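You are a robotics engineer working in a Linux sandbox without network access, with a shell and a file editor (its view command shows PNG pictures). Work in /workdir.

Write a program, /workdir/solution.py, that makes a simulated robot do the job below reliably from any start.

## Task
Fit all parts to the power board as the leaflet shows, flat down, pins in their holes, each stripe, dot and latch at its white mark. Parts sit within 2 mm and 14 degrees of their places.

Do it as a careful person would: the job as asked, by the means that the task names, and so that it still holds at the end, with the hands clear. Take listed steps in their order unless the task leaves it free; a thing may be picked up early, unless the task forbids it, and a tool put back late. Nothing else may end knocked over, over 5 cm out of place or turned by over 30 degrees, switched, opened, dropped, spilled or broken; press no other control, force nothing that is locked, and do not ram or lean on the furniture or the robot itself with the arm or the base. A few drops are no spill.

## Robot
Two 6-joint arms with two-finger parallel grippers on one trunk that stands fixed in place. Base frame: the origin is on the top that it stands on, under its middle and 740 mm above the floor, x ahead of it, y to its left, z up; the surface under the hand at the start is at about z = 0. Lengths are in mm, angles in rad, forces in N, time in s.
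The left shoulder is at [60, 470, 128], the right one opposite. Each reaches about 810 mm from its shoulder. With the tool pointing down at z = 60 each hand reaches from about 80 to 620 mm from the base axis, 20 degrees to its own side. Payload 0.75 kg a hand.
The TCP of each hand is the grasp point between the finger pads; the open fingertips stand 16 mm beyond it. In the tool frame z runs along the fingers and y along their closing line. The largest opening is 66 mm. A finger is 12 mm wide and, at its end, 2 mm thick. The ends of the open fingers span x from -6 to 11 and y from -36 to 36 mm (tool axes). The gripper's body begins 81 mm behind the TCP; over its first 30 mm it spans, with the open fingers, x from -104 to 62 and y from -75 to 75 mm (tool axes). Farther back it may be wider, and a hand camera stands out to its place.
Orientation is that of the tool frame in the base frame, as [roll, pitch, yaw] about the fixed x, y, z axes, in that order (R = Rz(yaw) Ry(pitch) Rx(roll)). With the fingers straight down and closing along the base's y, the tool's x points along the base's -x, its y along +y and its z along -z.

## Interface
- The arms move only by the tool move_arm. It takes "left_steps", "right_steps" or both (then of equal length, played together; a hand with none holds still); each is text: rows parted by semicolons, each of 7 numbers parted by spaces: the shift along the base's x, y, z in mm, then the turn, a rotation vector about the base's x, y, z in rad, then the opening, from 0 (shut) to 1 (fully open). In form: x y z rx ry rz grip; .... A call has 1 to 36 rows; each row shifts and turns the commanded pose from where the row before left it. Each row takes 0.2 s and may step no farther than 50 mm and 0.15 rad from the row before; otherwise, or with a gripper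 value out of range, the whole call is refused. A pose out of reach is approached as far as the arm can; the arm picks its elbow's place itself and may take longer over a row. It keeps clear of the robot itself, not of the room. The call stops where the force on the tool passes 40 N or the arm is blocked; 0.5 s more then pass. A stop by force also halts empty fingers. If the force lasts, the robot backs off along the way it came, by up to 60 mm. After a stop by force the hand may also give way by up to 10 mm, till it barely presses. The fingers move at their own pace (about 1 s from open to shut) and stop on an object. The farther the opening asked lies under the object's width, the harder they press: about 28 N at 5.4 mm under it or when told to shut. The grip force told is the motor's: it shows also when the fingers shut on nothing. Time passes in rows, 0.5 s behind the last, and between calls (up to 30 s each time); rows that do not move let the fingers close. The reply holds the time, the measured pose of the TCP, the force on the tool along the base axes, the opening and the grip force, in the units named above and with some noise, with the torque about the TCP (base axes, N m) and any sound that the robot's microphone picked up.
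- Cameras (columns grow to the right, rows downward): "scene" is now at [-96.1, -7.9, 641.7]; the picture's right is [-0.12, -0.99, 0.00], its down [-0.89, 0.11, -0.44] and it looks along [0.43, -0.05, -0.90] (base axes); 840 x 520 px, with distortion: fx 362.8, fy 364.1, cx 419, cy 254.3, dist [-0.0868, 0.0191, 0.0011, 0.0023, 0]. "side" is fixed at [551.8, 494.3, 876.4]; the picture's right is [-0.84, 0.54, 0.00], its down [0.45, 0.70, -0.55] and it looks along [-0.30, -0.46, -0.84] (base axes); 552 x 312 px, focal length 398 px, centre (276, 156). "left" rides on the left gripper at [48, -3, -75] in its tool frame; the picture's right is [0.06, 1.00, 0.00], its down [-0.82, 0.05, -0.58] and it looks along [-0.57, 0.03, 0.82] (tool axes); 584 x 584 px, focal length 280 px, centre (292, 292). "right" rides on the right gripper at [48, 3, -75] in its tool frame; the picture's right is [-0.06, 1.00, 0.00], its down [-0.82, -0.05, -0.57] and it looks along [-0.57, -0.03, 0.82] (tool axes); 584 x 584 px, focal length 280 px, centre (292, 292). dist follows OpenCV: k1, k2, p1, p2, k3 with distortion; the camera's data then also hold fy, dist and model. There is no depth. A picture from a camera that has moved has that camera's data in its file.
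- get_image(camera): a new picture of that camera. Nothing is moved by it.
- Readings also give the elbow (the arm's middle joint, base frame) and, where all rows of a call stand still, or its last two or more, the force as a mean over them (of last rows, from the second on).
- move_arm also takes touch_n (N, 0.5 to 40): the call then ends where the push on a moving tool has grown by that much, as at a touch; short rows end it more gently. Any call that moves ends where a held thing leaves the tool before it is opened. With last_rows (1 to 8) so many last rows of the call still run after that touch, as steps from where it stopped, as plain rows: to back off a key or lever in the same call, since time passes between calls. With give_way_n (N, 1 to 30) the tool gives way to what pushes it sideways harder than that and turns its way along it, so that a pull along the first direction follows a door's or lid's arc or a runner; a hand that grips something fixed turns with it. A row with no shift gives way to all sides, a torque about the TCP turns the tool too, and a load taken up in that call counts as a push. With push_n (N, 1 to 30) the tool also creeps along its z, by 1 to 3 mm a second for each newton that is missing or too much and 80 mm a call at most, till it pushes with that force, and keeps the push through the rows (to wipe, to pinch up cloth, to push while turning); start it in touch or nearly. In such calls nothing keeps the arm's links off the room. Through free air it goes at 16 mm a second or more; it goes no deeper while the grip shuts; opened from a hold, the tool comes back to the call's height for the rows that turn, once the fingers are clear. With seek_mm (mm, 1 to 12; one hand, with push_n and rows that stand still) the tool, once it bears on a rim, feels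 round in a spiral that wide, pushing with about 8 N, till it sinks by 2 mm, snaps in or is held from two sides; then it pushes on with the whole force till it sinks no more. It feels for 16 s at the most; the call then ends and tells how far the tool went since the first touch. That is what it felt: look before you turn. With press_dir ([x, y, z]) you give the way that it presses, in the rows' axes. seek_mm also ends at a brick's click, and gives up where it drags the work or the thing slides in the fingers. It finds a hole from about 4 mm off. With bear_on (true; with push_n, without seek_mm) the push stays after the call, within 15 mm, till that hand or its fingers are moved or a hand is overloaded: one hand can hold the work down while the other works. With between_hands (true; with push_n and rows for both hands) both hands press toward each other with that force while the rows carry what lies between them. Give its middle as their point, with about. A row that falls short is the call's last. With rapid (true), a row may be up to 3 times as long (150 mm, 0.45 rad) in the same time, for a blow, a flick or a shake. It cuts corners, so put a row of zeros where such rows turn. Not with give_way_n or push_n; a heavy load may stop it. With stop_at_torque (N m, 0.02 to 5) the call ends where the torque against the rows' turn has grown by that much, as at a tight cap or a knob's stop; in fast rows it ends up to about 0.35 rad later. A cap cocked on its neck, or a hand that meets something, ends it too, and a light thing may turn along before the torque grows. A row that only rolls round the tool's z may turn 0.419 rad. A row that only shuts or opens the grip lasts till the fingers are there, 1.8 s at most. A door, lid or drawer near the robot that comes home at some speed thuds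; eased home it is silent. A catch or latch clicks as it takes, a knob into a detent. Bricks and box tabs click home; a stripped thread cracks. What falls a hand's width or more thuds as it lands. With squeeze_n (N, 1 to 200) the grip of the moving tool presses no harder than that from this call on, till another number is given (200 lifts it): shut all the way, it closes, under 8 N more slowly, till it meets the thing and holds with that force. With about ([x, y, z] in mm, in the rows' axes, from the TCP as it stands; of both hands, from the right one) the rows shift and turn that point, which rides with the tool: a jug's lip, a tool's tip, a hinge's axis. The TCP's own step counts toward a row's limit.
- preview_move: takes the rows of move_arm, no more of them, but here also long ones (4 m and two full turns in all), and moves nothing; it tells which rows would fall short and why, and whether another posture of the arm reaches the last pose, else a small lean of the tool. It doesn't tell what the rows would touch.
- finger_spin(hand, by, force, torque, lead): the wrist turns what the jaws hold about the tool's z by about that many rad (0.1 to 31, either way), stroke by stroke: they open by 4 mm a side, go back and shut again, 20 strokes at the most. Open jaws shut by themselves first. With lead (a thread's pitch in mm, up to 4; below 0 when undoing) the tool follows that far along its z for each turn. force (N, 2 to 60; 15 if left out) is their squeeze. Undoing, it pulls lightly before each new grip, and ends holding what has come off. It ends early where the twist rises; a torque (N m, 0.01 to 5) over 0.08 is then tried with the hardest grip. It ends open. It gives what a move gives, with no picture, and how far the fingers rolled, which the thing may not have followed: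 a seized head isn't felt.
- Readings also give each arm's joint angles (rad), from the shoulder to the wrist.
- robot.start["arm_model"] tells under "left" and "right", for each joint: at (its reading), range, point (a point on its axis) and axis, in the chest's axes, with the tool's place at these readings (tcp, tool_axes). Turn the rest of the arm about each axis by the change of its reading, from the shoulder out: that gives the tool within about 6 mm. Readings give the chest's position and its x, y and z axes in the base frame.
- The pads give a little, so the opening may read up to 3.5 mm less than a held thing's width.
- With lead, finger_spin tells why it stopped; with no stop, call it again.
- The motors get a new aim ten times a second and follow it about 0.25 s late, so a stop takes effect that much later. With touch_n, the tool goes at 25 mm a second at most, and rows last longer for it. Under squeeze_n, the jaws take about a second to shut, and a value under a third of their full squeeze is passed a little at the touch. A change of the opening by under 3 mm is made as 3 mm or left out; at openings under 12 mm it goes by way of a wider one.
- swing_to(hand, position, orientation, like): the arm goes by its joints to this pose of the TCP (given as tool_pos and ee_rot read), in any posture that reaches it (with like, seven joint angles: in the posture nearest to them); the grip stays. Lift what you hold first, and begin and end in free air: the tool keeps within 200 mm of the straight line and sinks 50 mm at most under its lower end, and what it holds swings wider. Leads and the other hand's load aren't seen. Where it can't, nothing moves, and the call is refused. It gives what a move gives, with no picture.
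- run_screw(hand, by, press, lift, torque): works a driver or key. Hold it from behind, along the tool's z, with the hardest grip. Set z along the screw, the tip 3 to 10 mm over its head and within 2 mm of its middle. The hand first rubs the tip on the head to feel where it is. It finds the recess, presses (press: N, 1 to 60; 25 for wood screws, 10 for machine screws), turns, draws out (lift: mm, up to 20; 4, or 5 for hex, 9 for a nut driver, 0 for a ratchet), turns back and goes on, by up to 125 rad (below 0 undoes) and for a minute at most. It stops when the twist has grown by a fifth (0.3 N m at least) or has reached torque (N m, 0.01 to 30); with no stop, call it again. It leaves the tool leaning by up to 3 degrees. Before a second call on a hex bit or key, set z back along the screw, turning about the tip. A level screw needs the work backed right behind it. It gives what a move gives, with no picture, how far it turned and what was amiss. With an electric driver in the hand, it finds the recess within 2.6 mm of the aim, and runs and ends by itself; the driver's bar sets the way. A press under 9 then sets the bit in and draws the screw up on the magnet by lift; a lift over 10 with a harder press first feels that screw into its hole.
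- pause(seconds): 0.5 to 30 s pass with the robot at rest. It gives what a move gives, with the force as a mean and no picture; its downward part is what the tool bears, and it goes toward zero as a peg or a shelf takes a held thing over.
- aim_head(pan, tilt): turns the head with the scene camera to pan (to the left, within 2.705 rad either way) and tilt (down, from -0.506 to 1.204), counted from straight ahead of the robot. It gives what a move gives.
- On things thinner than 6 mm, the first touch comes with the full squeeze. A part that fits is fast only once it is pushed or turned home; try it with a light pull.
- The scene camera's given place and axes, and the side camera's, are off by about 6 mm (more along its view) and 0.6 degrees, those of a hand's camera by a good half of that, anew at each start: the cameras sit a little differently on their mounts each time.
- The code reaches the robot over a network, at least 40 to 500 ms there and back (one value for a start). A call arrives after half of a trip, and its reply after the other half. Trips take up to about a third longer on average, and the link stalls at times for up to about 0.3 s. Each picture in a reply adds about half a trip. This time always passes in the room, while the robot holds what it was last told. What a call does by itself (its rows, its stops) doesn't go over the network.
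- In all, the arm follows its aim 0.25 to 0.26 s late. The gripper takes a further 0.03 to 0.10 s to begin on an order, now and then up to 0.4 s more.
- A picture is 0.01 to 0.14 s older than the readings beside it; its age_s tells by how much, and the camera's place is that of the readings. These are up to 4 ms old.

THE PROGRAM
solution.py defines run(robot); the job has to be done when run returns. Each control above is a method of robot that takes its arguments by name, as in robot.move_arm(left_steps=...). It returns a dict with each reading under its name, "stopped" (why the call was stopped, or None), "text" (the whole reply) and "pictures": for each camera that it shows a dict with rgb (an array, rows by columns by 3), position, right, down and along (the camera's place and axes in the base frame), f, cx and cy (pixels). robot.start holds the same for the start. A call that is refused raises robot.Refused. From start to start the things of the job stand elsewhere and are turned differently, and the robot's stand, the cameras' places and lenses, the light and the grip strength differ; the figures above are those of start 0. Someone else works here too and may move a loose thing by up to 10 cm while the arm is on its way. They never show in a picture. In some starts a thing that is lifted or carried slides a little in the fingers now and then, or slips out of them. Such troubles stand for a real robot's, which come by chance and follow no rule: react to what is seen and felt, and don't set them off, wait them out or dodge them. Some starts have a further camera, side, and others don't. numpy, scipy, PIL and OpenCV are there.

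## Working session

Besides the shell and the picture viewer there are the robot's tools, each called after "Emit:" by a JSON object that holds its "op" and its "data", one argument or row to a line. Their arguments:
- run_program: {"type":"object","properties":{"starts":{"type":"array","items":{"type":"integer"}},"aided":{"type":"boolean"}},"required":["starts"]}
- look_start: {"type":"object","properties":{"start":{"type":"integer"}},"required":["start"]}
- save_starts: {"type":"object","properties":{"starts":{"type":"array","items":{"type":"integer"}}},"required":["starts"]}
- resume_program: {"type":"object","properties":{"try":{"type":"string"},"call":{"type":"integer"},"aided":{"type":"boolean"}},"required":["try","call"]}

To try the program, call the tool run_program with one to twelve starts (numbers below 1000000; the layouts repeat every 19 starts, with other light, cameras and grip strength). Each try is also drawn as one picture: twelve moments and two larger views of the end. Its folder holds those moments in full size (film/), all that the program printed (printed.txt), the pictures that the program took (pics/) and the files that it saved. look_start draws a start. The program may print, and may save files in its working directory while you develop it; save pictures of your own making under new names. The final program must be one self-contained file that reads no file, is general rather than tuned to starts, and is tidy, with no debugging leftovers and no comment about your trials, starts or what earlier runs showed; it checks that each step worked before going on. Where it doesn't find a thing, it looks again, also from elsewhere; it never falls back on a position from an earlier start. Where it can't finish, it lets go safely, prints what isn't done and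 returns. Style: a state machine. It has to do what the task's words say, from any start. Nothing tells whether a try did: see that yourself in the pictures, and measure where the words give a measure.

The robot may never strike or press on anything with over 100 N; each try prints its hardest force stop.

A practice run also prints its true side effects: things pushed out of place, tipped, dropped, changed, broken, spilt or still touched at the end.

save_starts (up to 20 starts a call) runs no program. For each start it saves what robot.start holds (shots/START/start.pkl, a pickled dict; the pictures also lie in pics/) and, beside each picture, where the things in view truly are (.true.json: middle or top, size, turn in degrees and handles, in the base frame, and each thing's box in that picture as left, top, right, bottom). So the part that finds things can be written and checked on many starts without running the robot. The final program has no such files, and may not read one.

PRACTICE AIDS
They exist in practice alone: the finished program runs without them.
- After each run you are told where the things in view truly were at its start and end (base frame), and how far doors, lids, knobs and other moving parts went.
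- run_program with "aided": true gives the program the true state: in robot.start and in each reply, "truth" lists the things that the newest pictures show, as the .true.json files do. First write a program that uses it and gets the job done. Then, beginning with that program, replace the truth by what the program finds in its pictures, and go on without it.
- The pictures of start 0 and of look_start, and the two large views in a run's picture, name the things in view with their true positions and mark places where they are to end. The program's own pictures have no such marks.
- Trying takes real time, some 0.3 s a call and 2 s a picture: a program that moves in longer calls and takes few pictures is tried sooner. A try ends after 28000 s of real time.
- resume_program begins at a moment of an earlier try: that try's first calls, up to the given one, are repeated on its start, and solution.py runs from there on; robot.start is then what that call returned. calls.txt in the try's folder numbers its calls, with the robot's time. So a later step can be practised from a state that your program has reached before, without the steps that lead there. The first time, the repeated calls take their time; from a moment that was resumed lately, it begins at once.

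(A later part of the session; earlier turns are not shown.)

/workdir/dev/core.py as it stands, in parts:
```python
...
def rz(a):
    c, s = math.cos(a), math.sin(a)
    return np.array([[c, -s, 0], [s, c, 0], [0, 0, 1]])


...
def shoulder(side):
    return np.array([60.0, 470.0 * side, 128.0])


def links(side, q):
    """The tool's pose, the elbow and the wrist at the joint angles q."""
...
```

```bash
cd /workdir/dev; export PYTHONPATH=.:$PYTHONPATH; tail -25 ../runs/010_start2/out.txt | cut -c1-400; cat > ../tmp/l1.py <<'E'
from data import *
R=[]
for s in (1,2,3):
    side=1 if s%2 else -1
    for q,d,L in pickle.load(open(f'../runs/010_start{s}/lag.pkl','rb')):
        T,e,w=links(side,q); u=rz(-side*q[0])[:,0]; sh=shoulder(side)
        R.append(np.r_[s,(e-sh)@u,(w-e)@u,(T[:3,3]-w)@u,(L[0]+L[1])*500,(L[0]-L[1])*np.sign(d)*500])
R=np.array(R); print(R.round(0).astype(int))
for j in range(6):
    for nm,y in(('mean',R[:,4+j]),('half',R[:,10+j])):
        A=np.c_[np.ones(len(R)),R[:,1:4]/100]; x=np.linalg.lstsq(A,y,rcond=None)[0]; r=y-A@x; print(j,nm,x,'sd %.1f'%r.std(),[round(r[R[:,0]==s].mean(),1) for s in(1,2,3)])
E
python3 ../tmp/l1.py
```

```text
[ 1.07  0.39  1.47 -0.51  1.84  2.39] [-2.14 22.58  3.74  5.55 -2.34 -2.48] [ 2.63 20.33  8.81  2.5   4.71  7.02]
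[1.18 0.39 1.3  0.   1.46 0.77] [-0.59 22.59  7.51  0.31 -0.31  1.1 ] [ 3.44 20.37  7.59  3.15  6.11  4.86]
[ 0.57 -0.07  1.9   0.    1.31  0.41] [ 0.56 14.57  7.49 -1.06 -1.93  1.86] [ 4.64 15.98  7.73  1.35  3.23  3.2 ]
time_s: 113.2
left_tool_pos: [295.3, 446.5, 331.4]
left_ee_rot: [3.138, 0.231, 3.042]
left_wrist_force: [0.2, -0.4, 0.7]
left_torque: [-0.04, -0.05, -0.03]
left_opening: 66.1
left_grip_force: 0.0
left_joint angles: [0.101, -0.494, 0.0, 1.705, -0.003, 1.7, 0.0]
left_elbow: [-28.9, 478.9, 420.0]
right_tool_pos: [542.5, -325.3, 328.0]
right_ee_rot: [-3.141, 0.229, -3.042]
right_wrist_force: [-4.0, -1.0, -1.6]
right_torque: [0.11, -0.16, 0.03]
right_opening: 66.1
right_grip_force: 0.0
right_joint angles: [0.309, 0.642, 0.0, 0.241, -0.051, 2.035, 0.18]
right_elbow: [277.0, -400.9, 332.0]
right hand out of reach, approached as far as the arm can: row 7 (row 7: the arm is stretched; short by 36.0 mm and 0.0 rad)
right joints allow a turn about the tool's z of: [2.793, -3.142]
chest position: [-0.1, -0.1, 127.8]
chest axes: [[1.0, 0.0, 0.0], [0.0, 1.0, 0.0], [0.0, 0.0, 1.0]]
head pan, tilt: [-0.091, 0.908]
[[   1  216  292 -126   -1   25    6   -2   -3    2    4   21    9    3    3    4]
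 [   1    2  287    0   -1   15    6    2    0   -4    4   16   11    4    3    1]
 [   1  142  296    0   -1   23    5    2    1   -1    5   22   11    5    5    0]
 [   1  -59  286    0    3   12    5   -2    1    4    1   12    8    1    1    6]
 [   1   -7  291    0    1   14    5   -1    1    0    1   18   12    6    1    5]
 [   1   29  291    0    0   15    7   -1    0    1    4   14    6    4    9    2]
 [   1   91  295    0    1   19    6   -2    0    1    3   19   10    3    2    3]
 [   1  147  275 -120    2   23    4    1   -1    3    3   19    9    3    4    4]
 [   1  157  277 -105    0   21    7    2   -4   -2    4   22   12    5    2    4]
 [   1  144  280   36    0   23    6   -4    1   -5    3   19    7    4    7    3]
 [   1  163  282 -105   -1   21    7    5   -5   -1    2   21   12    3    3    3]
 [   1  237  299    0    1   27    9   -3   -1    3    3   24   10    2    3    1]
 [   1  -37  286    0    3   12    6   -3    0    6    1   17   12    5    5    3]
 [   1  253  295    0    0   25   13   -3   -6    0    3   19   -1    4    4    4]
 [   2   26  289    0    1   14    8   -1   -3    1    4   14    7    3    2    4]
 [   2   34  287    0    0   16    6    0    0   -1    4   14    6    3    6    6]
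 [   2  130  297    0    1   23    5   -1    2    1    3   17    5    2    6    7]
 [   2  206  299    0   -1   26    6    1    0   -1    2   21    7    5    7    6]
 [   2  148  277  104    1   23    6   -6   -1    5    3   20    8    2    6    6]
 [   2  127  295    0    0   22    5   -2    0   -1    4   20    8    4    4    7]
 [   2  107  282  107    0   20    9    0   -1    0    4   18    9    0    3    6]
 [   2    6  263  124   -2   14    6    9    0   -8    2   15    8    2    3    5]
 [   2    8  285    0    1   11    8   -1   -2    2    3   15    8    4    6    4]
 [   2  130  274 -119    0   18    5    2   -2   -2    3   16    6    2    6    5]
 [   2  184  291   99    0   26    7    3    1    1    3   22    7   -1    3    0]
 [   2  169  287  -99   -2   23    4    6   -2   -2    3   20    9    3    5    7]
 [   2  168  298    0   -1   23    8    0    0    1    3   20    8    3    6    5]
 [   2   37  290    0    1   15    7   -1   -2    2    5   16    8    1    3    3]
 [   3 -112  268   44   -1    7    7   -4   -1    1    0   11    8    6    7    0]
 [   3   82  274   91    2   20    5    0    4    3    3   18    9    4    3    1]
 [   3  115  292    0    0   20    7   -2   -1   -1    3   19   10    2    4    3]
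 [   3    5  291    0    0   17    3   -2    2    2    4   17   11    2    7    6]
 [   3  104  268 -130    1   16    6   -2   -4   -1    2   21   12    4   10    4]
 [   3  -13  292    0   -1   14    5   -1    0   -2    5   14    9    4    5    7]
 [   3    7  287    0    1   13    7   -2   -2    1    0   15    9    0    5    7]
 [   3  -18  269    9    0   10    7   -4   -1    2    1   13   10    4    3    1]
 [   3  259  300  -77    0   31    3   -4    1    2    3   22    7    3    7    5]
 [   3  196  289   39    0   24   11    3   -3    3    3   21    9    3    5    3]
 [   3 -175  290  113    4    5    6   -1    6    5    2   12    9    3    6    2]
 [   3  139  277 -132    1   21    4    1   -1    1    2   20   10    4    3    4]
 [   3  114  277   50    0   21    5   -7    3    1    4   17    9    2    3    5]
 [   3  251  294    0    1   26   12   -4   -4    0    3   21    5    1    7    0]]
0 mean [-4.67 -0.47  1.9   0.07] sd 1.1 [np.float64(0.2), np.float64(-0.4), np.float64(0.2)]
0 half [-6.78  0.32  3.25  0.11] sd 1.1 [np.float64(-0.0), np.float64(0.3), np.float64(-0.3)]
1 mean [-1.92  5.54  5.43  0.83] sd 1.3 [np.float64(0.2), np.float64(-0.3), np.float64(0.1)]
1 half [12.78  2.77  0.9  -0.08] sd 1.6 [np.float64(0.5), np.float64(-0.5), np.float64(-0.0)]
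2 mean [3.3  0.71 0.89 1.13] sd 1.8 [np.float64(0.2), np.float64(-0.3), np.float64(0.1)]
2 half [18.68 -0.83 -3.3  -1.12] sd 2.2 [np.float64(0.4), np.float64(-0.8), np.float64(0.4)]
3 mean [15.11  0.25 -5.61 -0.23] sd 3.0 [np.float64(-0.1), np.float64(1.5), np.float64(-1.4)]
3 half [ 4.67 -0.4  -0.46 -0.73] sd 1.4 [np.float64(0.5), np.float64(-0.4), np.float64(-0.1)]
4 mean [-14.55  -0.86   5.2    1.17] sd 1.8 [np.float64(-0.2), np.float64(-0.3), np.float64(0.5)]
4 half [ 2.49  0.11  0.69 -0.12] sd 2.0 [np.float64(-0.9), np.float64(0.1), np.float64(0.8)]
5 mean [-19.43  -0.55   7.15   0.11] sd 2.4 [np.float64(-0.1), np.float64(-0.7), np.float64(0.8)]
5 half [-1.8  -0.03  2.   -0.53] sd 2.1 [np.float64(-0.9), np.float64(1.3), np.float64(-0.4)]
```

```bash
cd /workdir; ls; wc -l src/*.py dev/*.py
```

```text
dev
pics
runs
shots
solution.py
src
start0
tmp
    14 src/00_head.py
   168 src/10_geometry.py
   191 src/20_board.py
   243 src/30_parts.py
    50 src/35_colours.py
   268 src/40_vision.py
   122 src/50_arm.py
    10 dev/build.py
  1056 dev/core.py
    47 dev/data.py
    39 dev/drv.py
    43 dev/kin.py
    41 dev/x1.py
    72 dev/x2.py
    22 dev/x3.py
    55 dev/xcommon.py
  2441 total
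```

```bash
cd /workdir; cat src/00_head.py src/10_geometry.py src/20_board.py
```

```text
"""Fits the seventeen parts to the power board, in the order of the leaflet."""
import functools
import itertools
import math
from dataclasses import dataclass, field

import cv2
import numpy as np
from scipy.ndimage import gaussian_filter
from scipy.optimize import least_squares
from scipy.spatial import ConvexHull
from scipy.spatial.transform import Rotation

cv2.setNumThreads(1)


# ---------------------------------------------------------------- geometry

EX, EY, EZ = np.eye(3)


def rx(a):
    c, s = math.cos(a), math.sin(a)
    return np.array([[1, 0, 0], [0, c, -s], [0, s, c]])


def ry(a):
    c, s = math.cos(a), math.sin(a)
    return np.array([[c, 0, s], [0, 1, 0], [-s, 0, c]])


def rz(a):
    c, s = math.cos(a), math.sin(a)
    return np.array([[c, -s, 0], [s, c, 0], [0, 0, 1]])


def turn(vector):
    return cv2.Rodrigues(np.asarray(vector, float))[0]


def turn_vector(R):
    return Rotation.from_matrix(R).as_rotvec()


def pose(R=np.eye(3), p=(0, 0, 0)):
    T = np.eye(4)
    T[:3, :3], T[:3, 3] = R, p
    return T


def inv(T):
    return pose(T[:3, :3].T, -T[:3, :3].T @ T[:3, 3])


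def carry(T, points):
    return np.asarray(points, float) @ T[:3, :3].T + T[:3, 3]


def small(x):
    """The pose made of a shift and a rotation vector."""
    return pose(turn(x[3:6]), x[:3])


def moved(T, shift=(0, 0, 0), spin=(0, 0, 0)):
    """T shifted along, and turned in its place about, the base's axes."""
    return pose(turn(spin) @ T[:3, :3], T[:3, 3] + shift)


def gap(A, B):
    """The shift and the turn, in the base's axes, that lead from B to A."""
    return np.r_[A[:3, 3] - B[:3, 3], turn_vector(A[:3, :3] @ B[:3, :3].T)]


def norm(v):
    return float(np.linalg.norm(v))


def unit(v):
    return np.asarray(v, float) / norm(v)


def wrap(angle):
    return (angle + np.pi) % (2 * np.pi) - np.pi


def yaw_of(T):
    return math.atan2(T[1, 0], T[0, 0])


# ---------------------------------------------------------------- the arms' build

SIDES = {'left': 1.0, 'right': -1.0}
JOINT_MIN = np.array([-3.05, -1.81, 0.04, -3.05, -1.83, -3.05])
JOINT_MAX = np.array([3.05, 1.22, 3.10, 3.05, 2.19, 3.05])
UPPER_ARM, FOREARM, HAND = np.array([59.55, 0, 300.0]), 300.0, 199.7
DOWN = np.diag([-1.0, 1.0, -1.0])


def shoulder(side):
    return np.array([60.0, 470.0 * side, 128.0])


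def links(side, q):
    """The tool's pose, the elbow and the wrist at the joint angles q."""
    upper = rz(-side * q[0]) @ ry(q[1])
    fore = upper @ ry(q[2])
    elbow = shoulder(side) + upper @ UPPER_ARM
    wrist = elbow + fore[:, 2] * FOREARM
    R = fore @ rz(-side * q[3]) @ ry(q[4]) @ rz(-side * q[5])
    return pose(R, wrist + R[:, 2] * HAND), elbow, wrist


def forward(side, q):
    return links(side, q)[0]


def inverse(side, T):
    """The joint angles that give the tool pose T, or None where it is too far."""
    w = T[:3, 3] - T[:3, 2] * HAND - shoulder(side)
    upper = norm(UPPER_ARM)
    cosine = (w @ w - upper ** 2 - FOREARM ** 2) / (2 * upper * FOREARM)
    if abs(cosine) > 1:
        return None
    waist, bend = math.atan2(w[1], w[0]), math.acos(cosine)
    crook = math.atan2(UPPER_ARM[0], UPPER_ARM[2])
    lean = (math.atan2(math.hypot(w[0], w[1]), w[2]) - crook
            - math.atan2(FOREARM * math.sin(bend), upper + FOREARM * cosine))
    M = (rz(waist) @ ry(lean + bend + crook)).T @ T[:3, :3]
    return np.array([-side * waist, lean, bend + crook, -side * math.atan2(M[1, 2], M[0, 2]),
                     math.acos(min(1.0, max(-1.0, M[2, 2]))), -side * math.atan2(M[2, 1], -M[2, 0])])


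def camera_mount(side):
    """The hand camera's pose in the tool frame, by the drawing."""
    return pose(rz(math.radians(90 - 3.42 * side)) @ rx(math.radians(-35.11)), (48, -2.9 * side, -75))


def tool_reading(reply, name):
    return pose(Rotation.from_euler('xyz', reply[name + '_ee_rot']).as_matrix(), reply[name + '_tool_pos'])


# ---------------------------------------------------------------- pictures

class View:
    """A picture without distortion, and the pose of its camera."""

    def __init__(self, picture):
        self.rgb = np.ascontiguousarray(picture['rgb'])
        self.f, self.centre = picture['f'], np.array([picture['cx'], picture['cy']]) - 0.5
        if picture.get('dist') is not None:
            K = np.array([[self.f, 0, self.centre[0]], [0, self.f, self.centre[1]], [0, 0, 1]])
            raw = K.copy()
            raw[1, 1] = picture['fy']
            self.rgb = cv2.undistort(self.rgb, raw, np.asarray(picture['dist'], float), None, K)
        axes = np.array([picture['right'], picture['down'], picture['along']]).T
        self.told = pose(Rotation.from_matrix(axes).as_matrix(), picture['position'])
        self.pose, self.gain, self.tool, self.opening = self.told, np.ones(3), None, 0.0
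        self.size = np.array(self.rgb.shape[1::-1])

    def project(self, points, camera=None):
        camera = self.pose if camera is None else camera
        local = (points - camera[:3, 3]) @ camera[:3, :3]
        return local[..., :2] / np.maximum(local[..., 2:], 1.0) * self.f + self.centre

    def rays(self, pixels):
        flat = (np.asarray(pixels, float) - self.centre) / self.f
        return np.concatenate([flat, np.ones_like(flat[..., :1])], -1) @ self.pose[:3, :3].T

    def ground(self, pixels, z):
        """Where these pixels lie if they are at the height z."""
        rays = self.rays(pixels)
        return self.pose[:3, 3] + rays * (z - self.pose[2, 3]) / np.minimum(rays[..., 2:], -1e-3)

    def holds(self, pixels, margin=2):
        return ((pixels >= margin) & (pixels <= self.size - 1 - margin)).all(-1)

    def flatten(self, image, plane, half, step):
        """The image as seen square onto a plane (rows along its y), and where it is valid."""
        u, v = (np.arange(-round(h / step), round(h / step) + 1) * step for h in half)
        grid = plane[:3, 3] + u[None, :, None] * plane[:3, 0] + v[:, None, None] * plane[:3, 1]
        pixels = self.project(grid).astype(np.float32)
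        return cv2.remap(image, pixels, None, cv2.INTER_LINEAR), self.holds(pixels)


# ---------------------------------------------------------------- the board

BOARD_Z = 24.0
BOARD_HALF = np.array([120.0, 75.0])


@dataclass
class Place:
    """A footprint: the part's kind, its middle on the board and its turn in degrees."""
    label: str
    kind: str
    at: tuple
    angle: float = 0.0

    @property
    def pose(self):
        return pose(rz(math.radians(self.angle)), (*self.at, 0))


PLACES = [
    Place('CN1', 'mains connector', (-100, -52)),
    Place('CN2', 'output connector', (103, 32), -90),
    Place('CN3', 'backlight connector', (103, -32), -90),
    Place('L2', 'drum choke', (26, -50)),
    Place('K1', 'relay', (-60, 6)),
    Place('L1', 'line choke', (-99, 40)),
    Place('CX1', 'film capacitor', (-99, -8)),
    Place('CX2', 'film capacitor', (-60, 52)),
    Place('T1', 'large transformer', (26, -2)),
    Place('T2', 'small transformer', (-58, -46)),
    Place('C2', 'small capacitor', (69, 51)),
    Place('C3', 'small capacitor', (69, 17)),
    Place('C4', 'small capacitor', (69, -17), 180),
    Place('C5', 'small capacitor', (69, -51), 180),
    Place('C1', 'bulk capacitor', (-16, 40), 90),
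    Place('D1', 'heat sink', (28, 52)),
    Place('Q1', 'heat sink', (-16, -16)),
]


def row_of(count, pitch, y=0.0):
    return [((k - (count - 1) / 2) * pitch, y) for k in range(count)]


PINS = {
    'mains connector': row_of(2, 8),
    'output connector': row_of(4, 6),
    'backlight connector': row_of(3, 6),
    'drum choke': row_of(2, 6),
    'relay': [(-3, 5), (7, 5), (-7, 0), (7, -5)],
    'line choke': row_of(2, 13, 5) + row_of(2, 13, -5),
    'film capacitor': row_of(2, 22.5),
    'large transformer': row_of(4, 5, 12) + row_of(2, 20, -12),
    'small transformer': row_of(3, 5, 7) + row_of(2, 10, -7),
    'small capacitor': row_of(2, 5),
    'bulk capacitor': row_of(2, 10),
    'heat sink': row_of(2, 26, 1) + row_of(3, 5.45, -6),
}
FRAMES = {
    'mains connector': (18, 12), 'output connector': (28, 12), 'backlight connector': (22, 12),
    'relay': (21, 18), 'line choke': (24, 19), 'film capacitor': (28, 13),
    'large transformer': (34, 32), 'small transformer': (22, 22), 'heat sink': (36, 20),
}
RINGS = {'drum choke': 8.5, 'small capacitor': 8.5, 'bulk capacitor': 14.5}
TABS = {'mains connector': (-3, 6, 3, 9.5), 'output connector': (-3, 6, 3, 9.5),
        'backlight connector': (-3, 6, 3, 9.5), 'relay': (-13.5, -6, -10.5, 6)}
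DOTS = {'large transformer': (-8, -18.2), 'small transformer': (-5, -13.2)}


def corners_of(x0, y0, x1, y1):
    return [(x0, y0), (x1, y0), (x1, y1), (x0, y1)]


class Print:
    """The white print of the board, drawn from its list of places, and its match to pictures."""
    HALF = BOARD_HALF + 12

    def __init__(self):
        step = 0.1
        sheet = np.full([2 * round(h / step) + 1 for h in self.HALF[::-1]], 200, np.uint8)
        keys = []

        def fill(T, outline, value):
            points = (carry(T, np.c_[outline, np.zeros(len(outline))])[:, :2] + self.HALF) / step
            cv2.fillPoly(sheet, [np.round(points * 16).astype(np.int32)], value, cv2.LINE_8, 4)

        def disc(centre, radius, start=0.0, end=2 * np.pi):
            angles = np.linspace(start, end, 60)
            return np.add(centre, radius * np.c_[np.cos(angles), np.sin(angles)])

        fill(pose(), corners_of(*-BOARD_HALF, *BOARD_HALF), 50)
        for place in PLACES:
            T, kind, spots = place.pose, place.kind, list(PINS[place.kind])
            if kind in FRAMES:
                half = np.array(FRAMES[kind]) / 2
                fill(T, corners_of(*(-half - 0.3), *(half + 0.3)), 250)
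                fill(T, corners_of(*(-half + 0.4), *(half - 0.4)), 50)
                spots += corners_of(*-half, *half)
            else:
                fill(T, disc((0, 0), RINGS[kind] + 0.3), 250)
                fill(T, disc((0, 0), RINGS[kind] - 0.4), 50)
                if kind != 'drum choke':
                    fill(T, disc((0, 0), RINGS[kind], np.pi / 2, 1.5 * np.pi), 250)
                    spots += [(0, RINGS[kind]), (0, -RINGS[kind])]
            if kind in TABS:
                fill(T, corners_of(*TABS[kind]), 250)
            if kind in DOTS:
                fill(T, disc(DOTS[kind], 1.6), 250)
            for pin in PINS[kind]:
                fill(T, disc(pin, 1.8), 200)
                fill(T, disc(pin, 0.9), 15)
            keys += list(carry(T, np.c_[spots, np.zeros(len(spots))]))
        self.keys = np.array(keys)
        self.middles = np.array([place.pose[:3, 3] for place in PLACES])
        sheet = sheet.astype(np.float32)
        self.sheets = {n * step: cv2.GaussianBlur(sheet, (0, 0), 2.5 + 0.35 * n)[::n, ::n].copy()
                       for n in (5, 10, 30)}

    @staticmethod
    def whiteness(rgb):
        """0 on the board's brown, 1 on all that is white, grey or blue."""
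        rgb = cv2.GaussianBlur(rgb.astype(np.float32), (0, 0), 0.6) + 6
        return np.clip((rgb[..., 2] / rgb[..., 0] - 0.4) / 0.4, 0, 1)

    def search(self, view, guess, reach, angles, scales=(1.0,)):
        """The best fit of the whole print near a guess: its score, pose and apparent scale."""
        step, best = 3.0, (-1.0, guess, 1.0)
        sheet, image = self.sheets[step], self.whiteness(view.rgb)
        for angle, scale in itertools.product(angles, scales):
            plane = guess @ pose(rz(angle))
            flat, valid = view.flatten(image, plane, (self.HALF + reach) * scale, step * scale / 2)
            flat[~valid] = 0.5
            scores = cv2.matchTemplate(cv2.pyrDown(flat), sheet, cv2.TM_CCOEFF_NORMED)
            _, score, _, at = cv2.minMaxLoc(scores)
            if score > best[0]:
                shift = (np.array(at) * step - reach) * scale
                best = (score, plane @ pose(p=(*shift, 0)), scale)
        return best

    def marks(self, view, board, coarse, reach):
        """Points of the print and the pixels where they show, sought within reach of their guess."""
        step, radius, keys = (1.0, 17, self.middles) if coarse else (0.5, 9, self.keys)
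        blue = view.rgb[..., 2].astype(np.float32)
        if coarse:
            blue = cv2.GaussianBlur(blue, (0, 0), 0.8)
        slack = math.ceil(reach / step)
        flat, valid = view.flatten(blue, board, self.HALF + slack * step, step)
        points, found = [], []
        for key in keys:
            x, y = np.round((key[:2] + self.HALF) / step).astype(int) - radius
            side = 2 * radius + 1
            window = np.s_[y:y + side + 2 * slack, x:x + side + 2 * slack]
            if not valid[y + slack:y + slack + side, x + slack:x + slack + side].all():
                continue
            scores = cv2.matchTemplate(flat[window], self.sheets[step][y:y + side, x:x + side],
                                       cv2.TM_CCOEFF_NORMED)
            _, score, _, (i, j) = cv2.minMaxLoc(scores)
            if score < (0.5 if coarse else 0.75) or not (0 < i < 2 * slack and 0 < j < 2 * slack):
                continue
            peak = [0.5 * (a - c) / min(a - 2 * b + c, -1e-6)
                    for a, b, c in (scores[j, i - 1:i + 2], scores[j - 1:j + 2, i])]
            points.append(key)
            found.append(key + [*((np.array([i, j]) + peak - slack) * step), 0])
        if not points:
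            return np.zeros((0, 3)), np.zeros((0, 2))
        return np.array(points), view.project(carry(board, found))

    def register(self, view, board, doubt):
        """Moves the view's camera, within its doubt (mm, rad), so that the print fits the picture.

        Gives the points of the print that fit and their pixels."""
        prior = view.pose
        stages = [(True, 9), (True, 4)] * (doubt[0] > 4) + [(False, 3)] + [(False, 1.5)]
        x = np.zeros(6)
        for coarse, reach in stages:
            points, pixels = self.marks(view, board, coarse, reach)
            if len(points) < 4:
                view.pose = prior
                return points[:0], pixels[:0]
            world, noise = carry(board, points), 1.5 if coarse else 0.3

            def misses(x):
                return view.project(world, prior @ small(x)) - pixels

            x = least_squares(lambda x: np.r_[misses(x).ravel() / noise, x / np.repeat(doubt, 3)], x,
                              loss='soft_l1', x_scale=np.repeat([1, 0.005], 3), ftol=1e-4).x
            view.pose = prior @ small(x)
        good = np.linalg.norm(misses(x), axis=1) < 1.0
        return points[good], pixels[good]
```

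```bash
cd /workdir; cat src/30_parts.py src/35_colours.py
```

```text
# ---------------------------------------------------------------- the parts' shapes

PIN_LENGTH = 4.0


@dataclass
class Solid:
    """A convex solid between two rings of corners, with the colours of its sides and ends."""
    low: np.ndarray
    high: np.ndarray
    sides: list
    ends: tuple
    smooth: bool = False

    def faces(self):
        """Corners, outward normal and colour of each side, then of the two ends."""
        middle = (self.low + self.high).mean(0) / 2
        rings = [np.array([self.low[k - 1], self.low[k], self.high[k], self.high[k - 1]])
                 for k in range(len(self.low))] + [self.low, self.high]
        for ring, colour in zip(rings, [*self.sides, *self.ends]):
            normal = unit(np.cross(ring[1] - ring[0], ring[2] - ring[1]))
            yield ring, normal * np.sign(normal @ (ring[0] - middle)), colour


def prism(outline, low, high, colour, axis=2, ends=None, smooth=False):
    rings = [np.insert(np.array(outline, float), axis, level, axis=1) for level in (low, high)]
    sides = [colour] * len(outline) if isinstance(colour, str) else colour
    return Solid(*rings, sides, ends or (sides[0], sides[0]), smooth)


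def box(x0, x1, y0, y1, z0, z1, colour):
    return prism(corners_of(x0, y0, x1, y1), z0, z1, colour)


def drum(centre, radius, low, high, colour, axis=2, ends=None, count=24):
    angles = (np.arange(count) + 0.5) * 2 * np.pi / count
    outline = np.add(centre, radius * (1 + 3 / count ** 2) * np.c_[np.cos(angles), np.sin(angles)])
    return prism(outline, low, high, colour, axis, ends, smooth=True)


class Blocker:
    """Tells where rays meet a set of solids."""

    def __init__(self, solids):
        faces = [list(solid.faces()) for solid in solids]
        self.normals = np.array([n for group in faces for _, n, _ in group], np.float32)
        self.levels = np.array([n @ ring[0] for group in faces for ring, n, _ in group], np.float32)
        self.firsts = np.cumsum([0] + [len(group) for group in faces[:-1]])

    def entries(self, origins, directions):
        """How far along each ray it enters a solid first; infinite where it meets none."""
        room = self.levels - origins.astype(np.float32) @ self.normals.T
        rate = directions.astype(np.float32) @ self.normals.T + np.float32(1e-9)
        reach = room / rate
        enter = np.maximum.reduceat(np.where(rate < 0, reach, 0), self.firsts, axis=1).clip(0)
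        leave = np.minimum.reduceat(np.where(rate > 0, reach, np.inf), self.firsts, axis=1)
        return np.where(enter < leave, enter, np.inf).min(1)

    def inside(self, points, skin=0.0):
        """For each point and solid, whether the point lies in the solid."""
        return np.maximum.reduceat(points @ self.normals.T - self.levels, self.firsts, axis=1) < skin


def spread_directions(count):
    k = np.arange(count) + 0.5
    z, angle = 1 - 2 * k / count, k * 2.399963
    return np.c_[np.sqrt(1 - z * z) * np.cos(angle), np.sqrt(1 - z * z) * np.sin(angle), z]


def even_pick(weights, count):
    total = np.cumsum(weights)
    return np.searchsorted(total, (np.arange(count) * 0.618034 + 0.3) % 1 * total[-1])


class Shape:
    """A kind of part, with its pins down from z = 0, as samples of its faces, edges and pins."""
    DIRECTIONS = spread_directions(150)

    def __init__(self, kind, solids, half, is_round=False, two_way=False, mark=(0, 0, 0, 0)):
        self.kind, self.round, self.two_way, self.mark = kind, is_round, two_way, mark
        self.low, self.high = np.array(half[0], float), np.array(half[1], float)
        self.middle, self.size = (self.low + self.high) / 2, self.high - self.low
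        self.radius = norm(self.size) / 2 + 1
        self.blocker = Blocker(solids)
        self.pins = np.array([(x, y, z) for x, y in PINS[kind] for z in (-1.0, -1.8, -2.6, -3.2)])
        tips = [(x, y, -PIN_LENGTH) for x, y in PINS[kind]]
        self.hull = np.vstack([ring for solid in solids for ring in (solid.low, solid.high)] + [tips])
        self.hull = self.hull[ConvexHull(self.hull).vertices]
        self.bulk = Blocker(solids + [box(x - 0.6, x + 0.6, y - 0.6, y + 0.6, -PIN_LENGTH, 0, 'metal')
                                      for x, y in PINS[kind]])
        self.sample_faces(solids, max(1.0, self.radius / 16))
        self.sample_edges(solids, max(1.0, self.radius / 16))
        self.few = even_pick(self.areas, 200)
        self.sketches = [np.array(column) for column in zip(*map(self.sketch, self.DIRECTIONS))]

    def sample_faces(self, solids, pitch):
        samples = []
        for ring, normal, colour in (face for solid in solids for face in solid.faces()):
            u = unit(ring[1] - ring[0])
            axes = np.array([u, np.cross(normal, u)])
            flat = ((ring - ring[0]) @ axes.T).astype(np.float32)
            low, span = flat.min(0), np.ptp(flat, axis=0)
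            if span.min() < 0.3:
                continue
            counts = np.maximum(1, np.round(span / pitch)).astype(int)
            for cell in np.ndindex(*counts):
                at = low + (np.array(cell) + 0.5) * span / counts
                if len(ring) == 4 or cv2.pointPolygonTest(flat, tuple(at), False) > 0:
                    samples.append((ring[0] + at @ axes, normal, np.prod(span / counts), colour))
        dots, normals, areas, colours = (np.array(column) for column in zip(*samples))
        free = ~self.blocker.inside(dots + 0.05 * normals).any(1)
        self.dots, self.normals, self.areas = dots[free], normals[free], areas[free]
        self.areas *= np.where(colours[free] == 'white', self.stress(self.dots), 1)
        self.colours, self.paint = np.unique(colours[free], return_inverse=True)

    def sample_edges(self, solids, pitch):
        samples = []
        for number, solid in enumerate(solids):
            faces, count = list(solid.faces()), len(solid.low)
            thin = norm(solid.high[0] - solid.low[0]) < 0.3
            for k in range(count):
                lines = [(solid.high[k - 1], solid.high[k], faces[k], faces[-1], False)]
                if not thin:
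                    after = faces[(k + 1) % count]
                    lines += [(solid.low[k - 1], solid.low[k], faces[k], faces[-2], False),
                              (solid.low[k], solid.high[k], faces[k], after,
                               solid.smooth and faces[k][2] == after[2])]
                for a, b, one, other, soft in lines:
                    steps = max(1, round(norm(b - a) / pitch))
                    samples += [(a + (b - a) * (t + 0.5) / steps, (b - a) / steps, one[1], other[1], soft,
                                 one[2] != other[2] or thin, number) for t in range(steps)]
        *columns, owner = (np.array(column) for column in zip(*samples))
        colours = np.array([solid.sides[0] for solid in solids])
        met = self.blocker.inside(columns[0], 0.02) & (owner[:, None] != np.arange(len(solids)))
        seam = (met & (colours[owner, None] == colours)).any(1) & ~columns[5]
        self.edges, self.along, self.one, self.other, self.soft, self.painted = (c[~seam] for c in columns)

    def stress(self, points):
        """A weight that favours the small mark which tells the part's way round."""
        return 1 + 2.0 * (np.linalg.norm(points - self.mark[:3], axis=1) < self.mark[3])

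    def seen(self, points, normals, eye):
        """How squarely each point faces the eye; 0 where it is hidden."""
        toward = eye - points
        toward /= np.linalg.norm(toward, axis=1, keepdims=True)
        facing = (toward * normals).sum(1).clip(0)
        front = facing > 0
        facing[front] *= np.isinf(self.blocker.entries(points[front] + 0.15 * normals[front], toward[front]))
        return facing

    def lines(self, eye):
        """The edge and pin samples that show from the eye: places, directions, weights, which are pins."""
        toward = eye - self.edges
        toward /= np.linalg.norm(toward, axis=1, keepdims=True)
        a, b = (toward * self.one).sum(1) > 0, (toward * self.other).sum(1) > 0
        index = np.flatnonzero((a != b) | (a & ~self.soft))
        lifted = self.edges + 0.12 * (a[:, None] * self.one + b[:, None] * self.other) + 0.2 * toward
        index = index[np.isinf(self.blocker.entries(lifted[index], toward[index]))]
        pins = self.pins[np.isinf(self.blocker.entries(self.pins, eye - self.pins))]
        weight = np.r_[(np.where((a != b) | self.painted, 1, 0.4) * self.stress(self.edges))[index],
                       np.full(len(pins), 3.0)]
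        return (np.vstack([self.edges[index], pins]), np.vstack([self.along[index], np.tile(EZ, (len(pins), 1))]),
                weight, np.arange(len(weight)) >= len(index))

    def sketch(self, direction):
        """A few samples that stand for the part's look from a direction."""
        normals, eye = self.normals[self.few], 1e4 * direction
        free = (self.seen(self.dots[self.few], normals, eye) > 0) | (normals @ direction <= 0)
        points, along, weight, _ = self.lines(eye)
        weight = weight * np.linalg.norm(np.cross(along, direction), axis=1)
        some = even_pick(weight, 80)
        return (free, points[some].T.astype(np.float32), along[some].T.astype(np.float32),
                weight.sum() / len(some))

    def look_alikes(self):
        """Turns about its middle that leave its outline much the same."""
        if self.round:
            turns = [rx(flip) @ rz(spin) for flip in (0, np.pi) for spin in np.arange(12) * np.pi / 6]
        else:
            turns = [R for R in np.round(Rotation.create_group('O').as_matrix())
                     if np.abs(np.abs(R) @ self.size / self.size - 1).max() < 0.45]
        return [pose(R, self.middle - R @ self.middle) for R in turns]


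def connector(kind, length, colour):
    x = length / 2
    solids = [box(0.05 - x, x - 0.05, -4.95, 4.95, 0.5, 13.9, colour), box(-2.9, 2.9, 4.95, 7, 7.3, 13.5, colour),
              box(1.25 - x, x - 1.25, -3.75, 3.75, 13.9, 14, 'dark ' + colour)]
    return Shape(kind, solids, ((-x, -5, 0), (x, 5, 14)), mark=(0, 7, 10.4, 3.6))


def capacitor(kind, radius, height, colour, stripe):
    sleeve = [stripe if abs(k - 12) <= 2 else colour for k in range(24)]
    body = drum((0, 0), radius - 0.2, 0.6, height - 0.6, sleeve, ends=('black', colour))
    rim = body.high[9:15, :2]
    solids = [body, drum((0, 0), 0.72 * radius, height - 0.15, height, 'metal'),
              prism([*rim, 0.74 * rim[-1], 0.74 * rim[0]], height - 0.6, height - 0.5, stripe)]
    return Shape(kind, solids, ((-radius, -radius, 0), (radius, radius, height)), is_round=True)


def transformer(kind, size, colour):
    x, y, z = size[0] / 2, size[1] / 2, size[2]
    half = [(0.65 * x, 4.8), (0.65 * x, z - 1.8), (0.65 * x - 1.4, z - 0.4)]
    dot = (-0.33 * x, -0.445 * y)
    solids = [box(-0.84 * x, 0.84 * x, 0.1 - y, y - 0.1, 0, 3.2, 'black'),
              prism(half + [(-a, b) for a, b in half[::-1]], 2.6 - y, y - 2.6, colour, axis=1),
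              box(0.1 - x, x - 0.1, -0.41 * y, 0.41 * y, 3.2, 0.83 * z, 'ferrite'),
              box(-x, x, -0.29 * y, 0.29 * y, 3.2, 0.83 * z + 0.1, colour),
              drum(dot, 1.95, z - 0.3, z - 0.2, 'white', count=10)]
    solids += [box(-0.84 * x, 0.84 * x, level - 0.85, level + 0.85, 3.2, 0.67 * z, 'black')
               for level in (0.95 - y, y - 0.95)]
    return Shape(kind, solids, ((-x, -y, 0), (x, y, z)), mark=(*dot, z, 2.3))


def make_shapes():
    choke = [box(-10.9, 10.9, -8.4, 8.4, 0, 3.4, 'black'), box(-10.9, 10.9, -1.9, 1.9, 19.4, 21.6, 'ferrite')]
    choke += [box(x - 0.55, x + 0.55, -8.2, 8.2, 3.4, 20, 'black') for x in (-8.5, 0, 8.5)]
    choke += [box(x - 0.9, x + 0.9, -1.9, 1.9, 3.4, 19.4, 'ferrite') for x in (-10, 10)]
    choke += [drum((0, 12), 7.35, x, x + 7.4, 'copper', axis=0, count=12) for x in (-7.95, 0.55)]
    sink = [box(-17, 17, -3.5, -0.2, 0, 32.3, 'aluminium'), box(-7.7, 7.7, -8.3, -3.5, 3.3, 24, 'black'),
            drum((0, 19), 2.8, -8.3, -9.6, 'metal', axis=1, count=10)]
    sink += [box(x - 0.8, x + 0.8, -0.2, 8.6, 0, 32.3, 'aluminium') for x in np.linspace(-16.2, 16.2, 7)]
    relay = [box(-9.3, 9.3, -7.8, 7.8, 0.2, 15.8, 'blue'), box(-9.1, -5.8, -6.3, 6.3, 15.8, 15.9, 'white')]
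    shapes = [
        connector('mains connector', 16, 'cream'),
        connector('output connector', 26, 'green'),
        connector('backlight connector', 20, 'red'),
        Shape('drum choke', [drum((0, 0), 6.1, 0.3, 16, 'black')], ((-6.5, -6.5, 0), (6.5, 6.5, 16)),
              is_round=True, two_way=True),
        Shape('relay', relay, ((-9.5, -8, 0), (9.5, 8, 16))),
        Shape('line choke', choke, ((-11, -8.5, 0), (11, 8.5, 22)), two_way=True),
        Shape('film capacitor', [box(-12.9, 12.9, -5.4, 5.4, 0.2, 19.9, 'yellow')],
              ((-13, -5.5, 0), (13, 5.5, 20)), two_way=True),
        transformer('large transformer', (32, 30, 26), 'amber'),
        transformer('small transformer', (20, 20, 18), 'teal'),
        capacitor('small capacitor', 6.5, 22, 'leaf', 'gold'),
        capacitor('bulk capacitor', 12.5, 35.5, 'brown', 'grey'),
        Shape('heat sink', sink, ((-17, -3.5, 0), (17, 8.5, 32.3))),
    ]
    return {shape.kind: shape for shape in shapes}


# ---------------------------------------------------------------- colours

BOARD_BROWN = np.array([165.0, 122.0, 68.0])
# A surface's usual RGB in a picture balanced on the board's brown.
PALETTE = {
    'cream': (192, 173, 144), 'dark cream': (70, 62, 50), 'green': (42, 100, 47), 'dark green': (8, 30, 7),
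    'red': (150, 42, 29), 'dark red': (50, 6, 2), 'black': (30, 26, 23), 'ferrite': (42, 37, 33),
    'blue': (31, 63, 118), 'white': (206, 190, 170), 'yellow': (182, 139, 15), 'amber': (165, 119, 17),
    'copper': (80, 26, 4), 'teal': (41, 99, 88), 'leaf': (30, 64, 34), 'gold': (135, 108, 46),
    'brown': (60, 35, 24), 'grey': (150, 135, 120), 'metal': (150, 138, 126), 'aluminium': (140, 128, 119),
    'table': (71, 94, 72), 'mat': (74, 93, 117), 'foam': (170, 113, 108), 'paper': (190, 174, 150),
    'board': (165, 122, 68), 'cloth': (180, 92, 40),
}
MIRRORS = ('metal', 'aluminium')
TONE_BINS, TONE_STEP, TONE_LOW = (20, 56, 56), np.array([0.16, 0.06, 0.06]), np.array([2.7, -1.5, -2.0])


def tones(rgb):
    """Logarithms of the brightness, of red over green and of blue over green."""
    logs = np.log(np.asarray(rgb, np.float32) + 12)
    return np.stack([logs.mean(-1), logs[..., 0] - logs[..., 1], logs[..., 2] - logs[..., 1]], -1)


def tone_bins(rgb):
    cells = np.clip(((tones(rgb) - TONE_LOW) / TONE_STEP).astype(int), 0, np.array(TONE_BINS) - 1)
    return np.ravel_multi_index(np.moveaxis(cells, -1, 0), TONE_BINS)


def tone_shares(rgb, blur=(0.7, 0.6, 0.6)):
    counts = np.bincount(tone_bins(rgb).ravel(), minlength=np.prod(TONE_BINS)).astype(np.float32)
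    return gaussian_filter(counts.reshape(TONE_BINS), blur).ravel() / max(1, counts.sum())


@functools.cache
def likelihood(colour):
    """How often a surface shows each tone, under shade, gloss, noise and an unsure balance."""
    rng, count = np.random.default_rng(0), 60000
    dark, tint = (0.55, 0.065) if colour in MIRRORS else (0.33, 0.04)
    light = np.exp(rng.normal(0, 0.2, (count, 1)) + dark * (0.7 - rng.exponential(1, (count, 1))))
    shade = light * np.exp(rng.normal(0, tint, (count, 3))) * PALETTE[colour]
    gloss = light * rng.lognormal(2.9, 0.95, (count, 1)) * [1.08, 1, 0.9]
    shown = (shade ** 2.2 + gloss ** 2.2) ** (1 / 2.2) + rng.normal(0, 2, (count, 3))
    return tone_shares(np.clip(shown, 0, 255 * np.exp(rng.normal(0, 0.1, (count, 1)))))


@functools.cache
def backdrop():
    return sum(likelihood(colour) for colour in ('table', 'mat', 'foam', 'paper')) / 4
```

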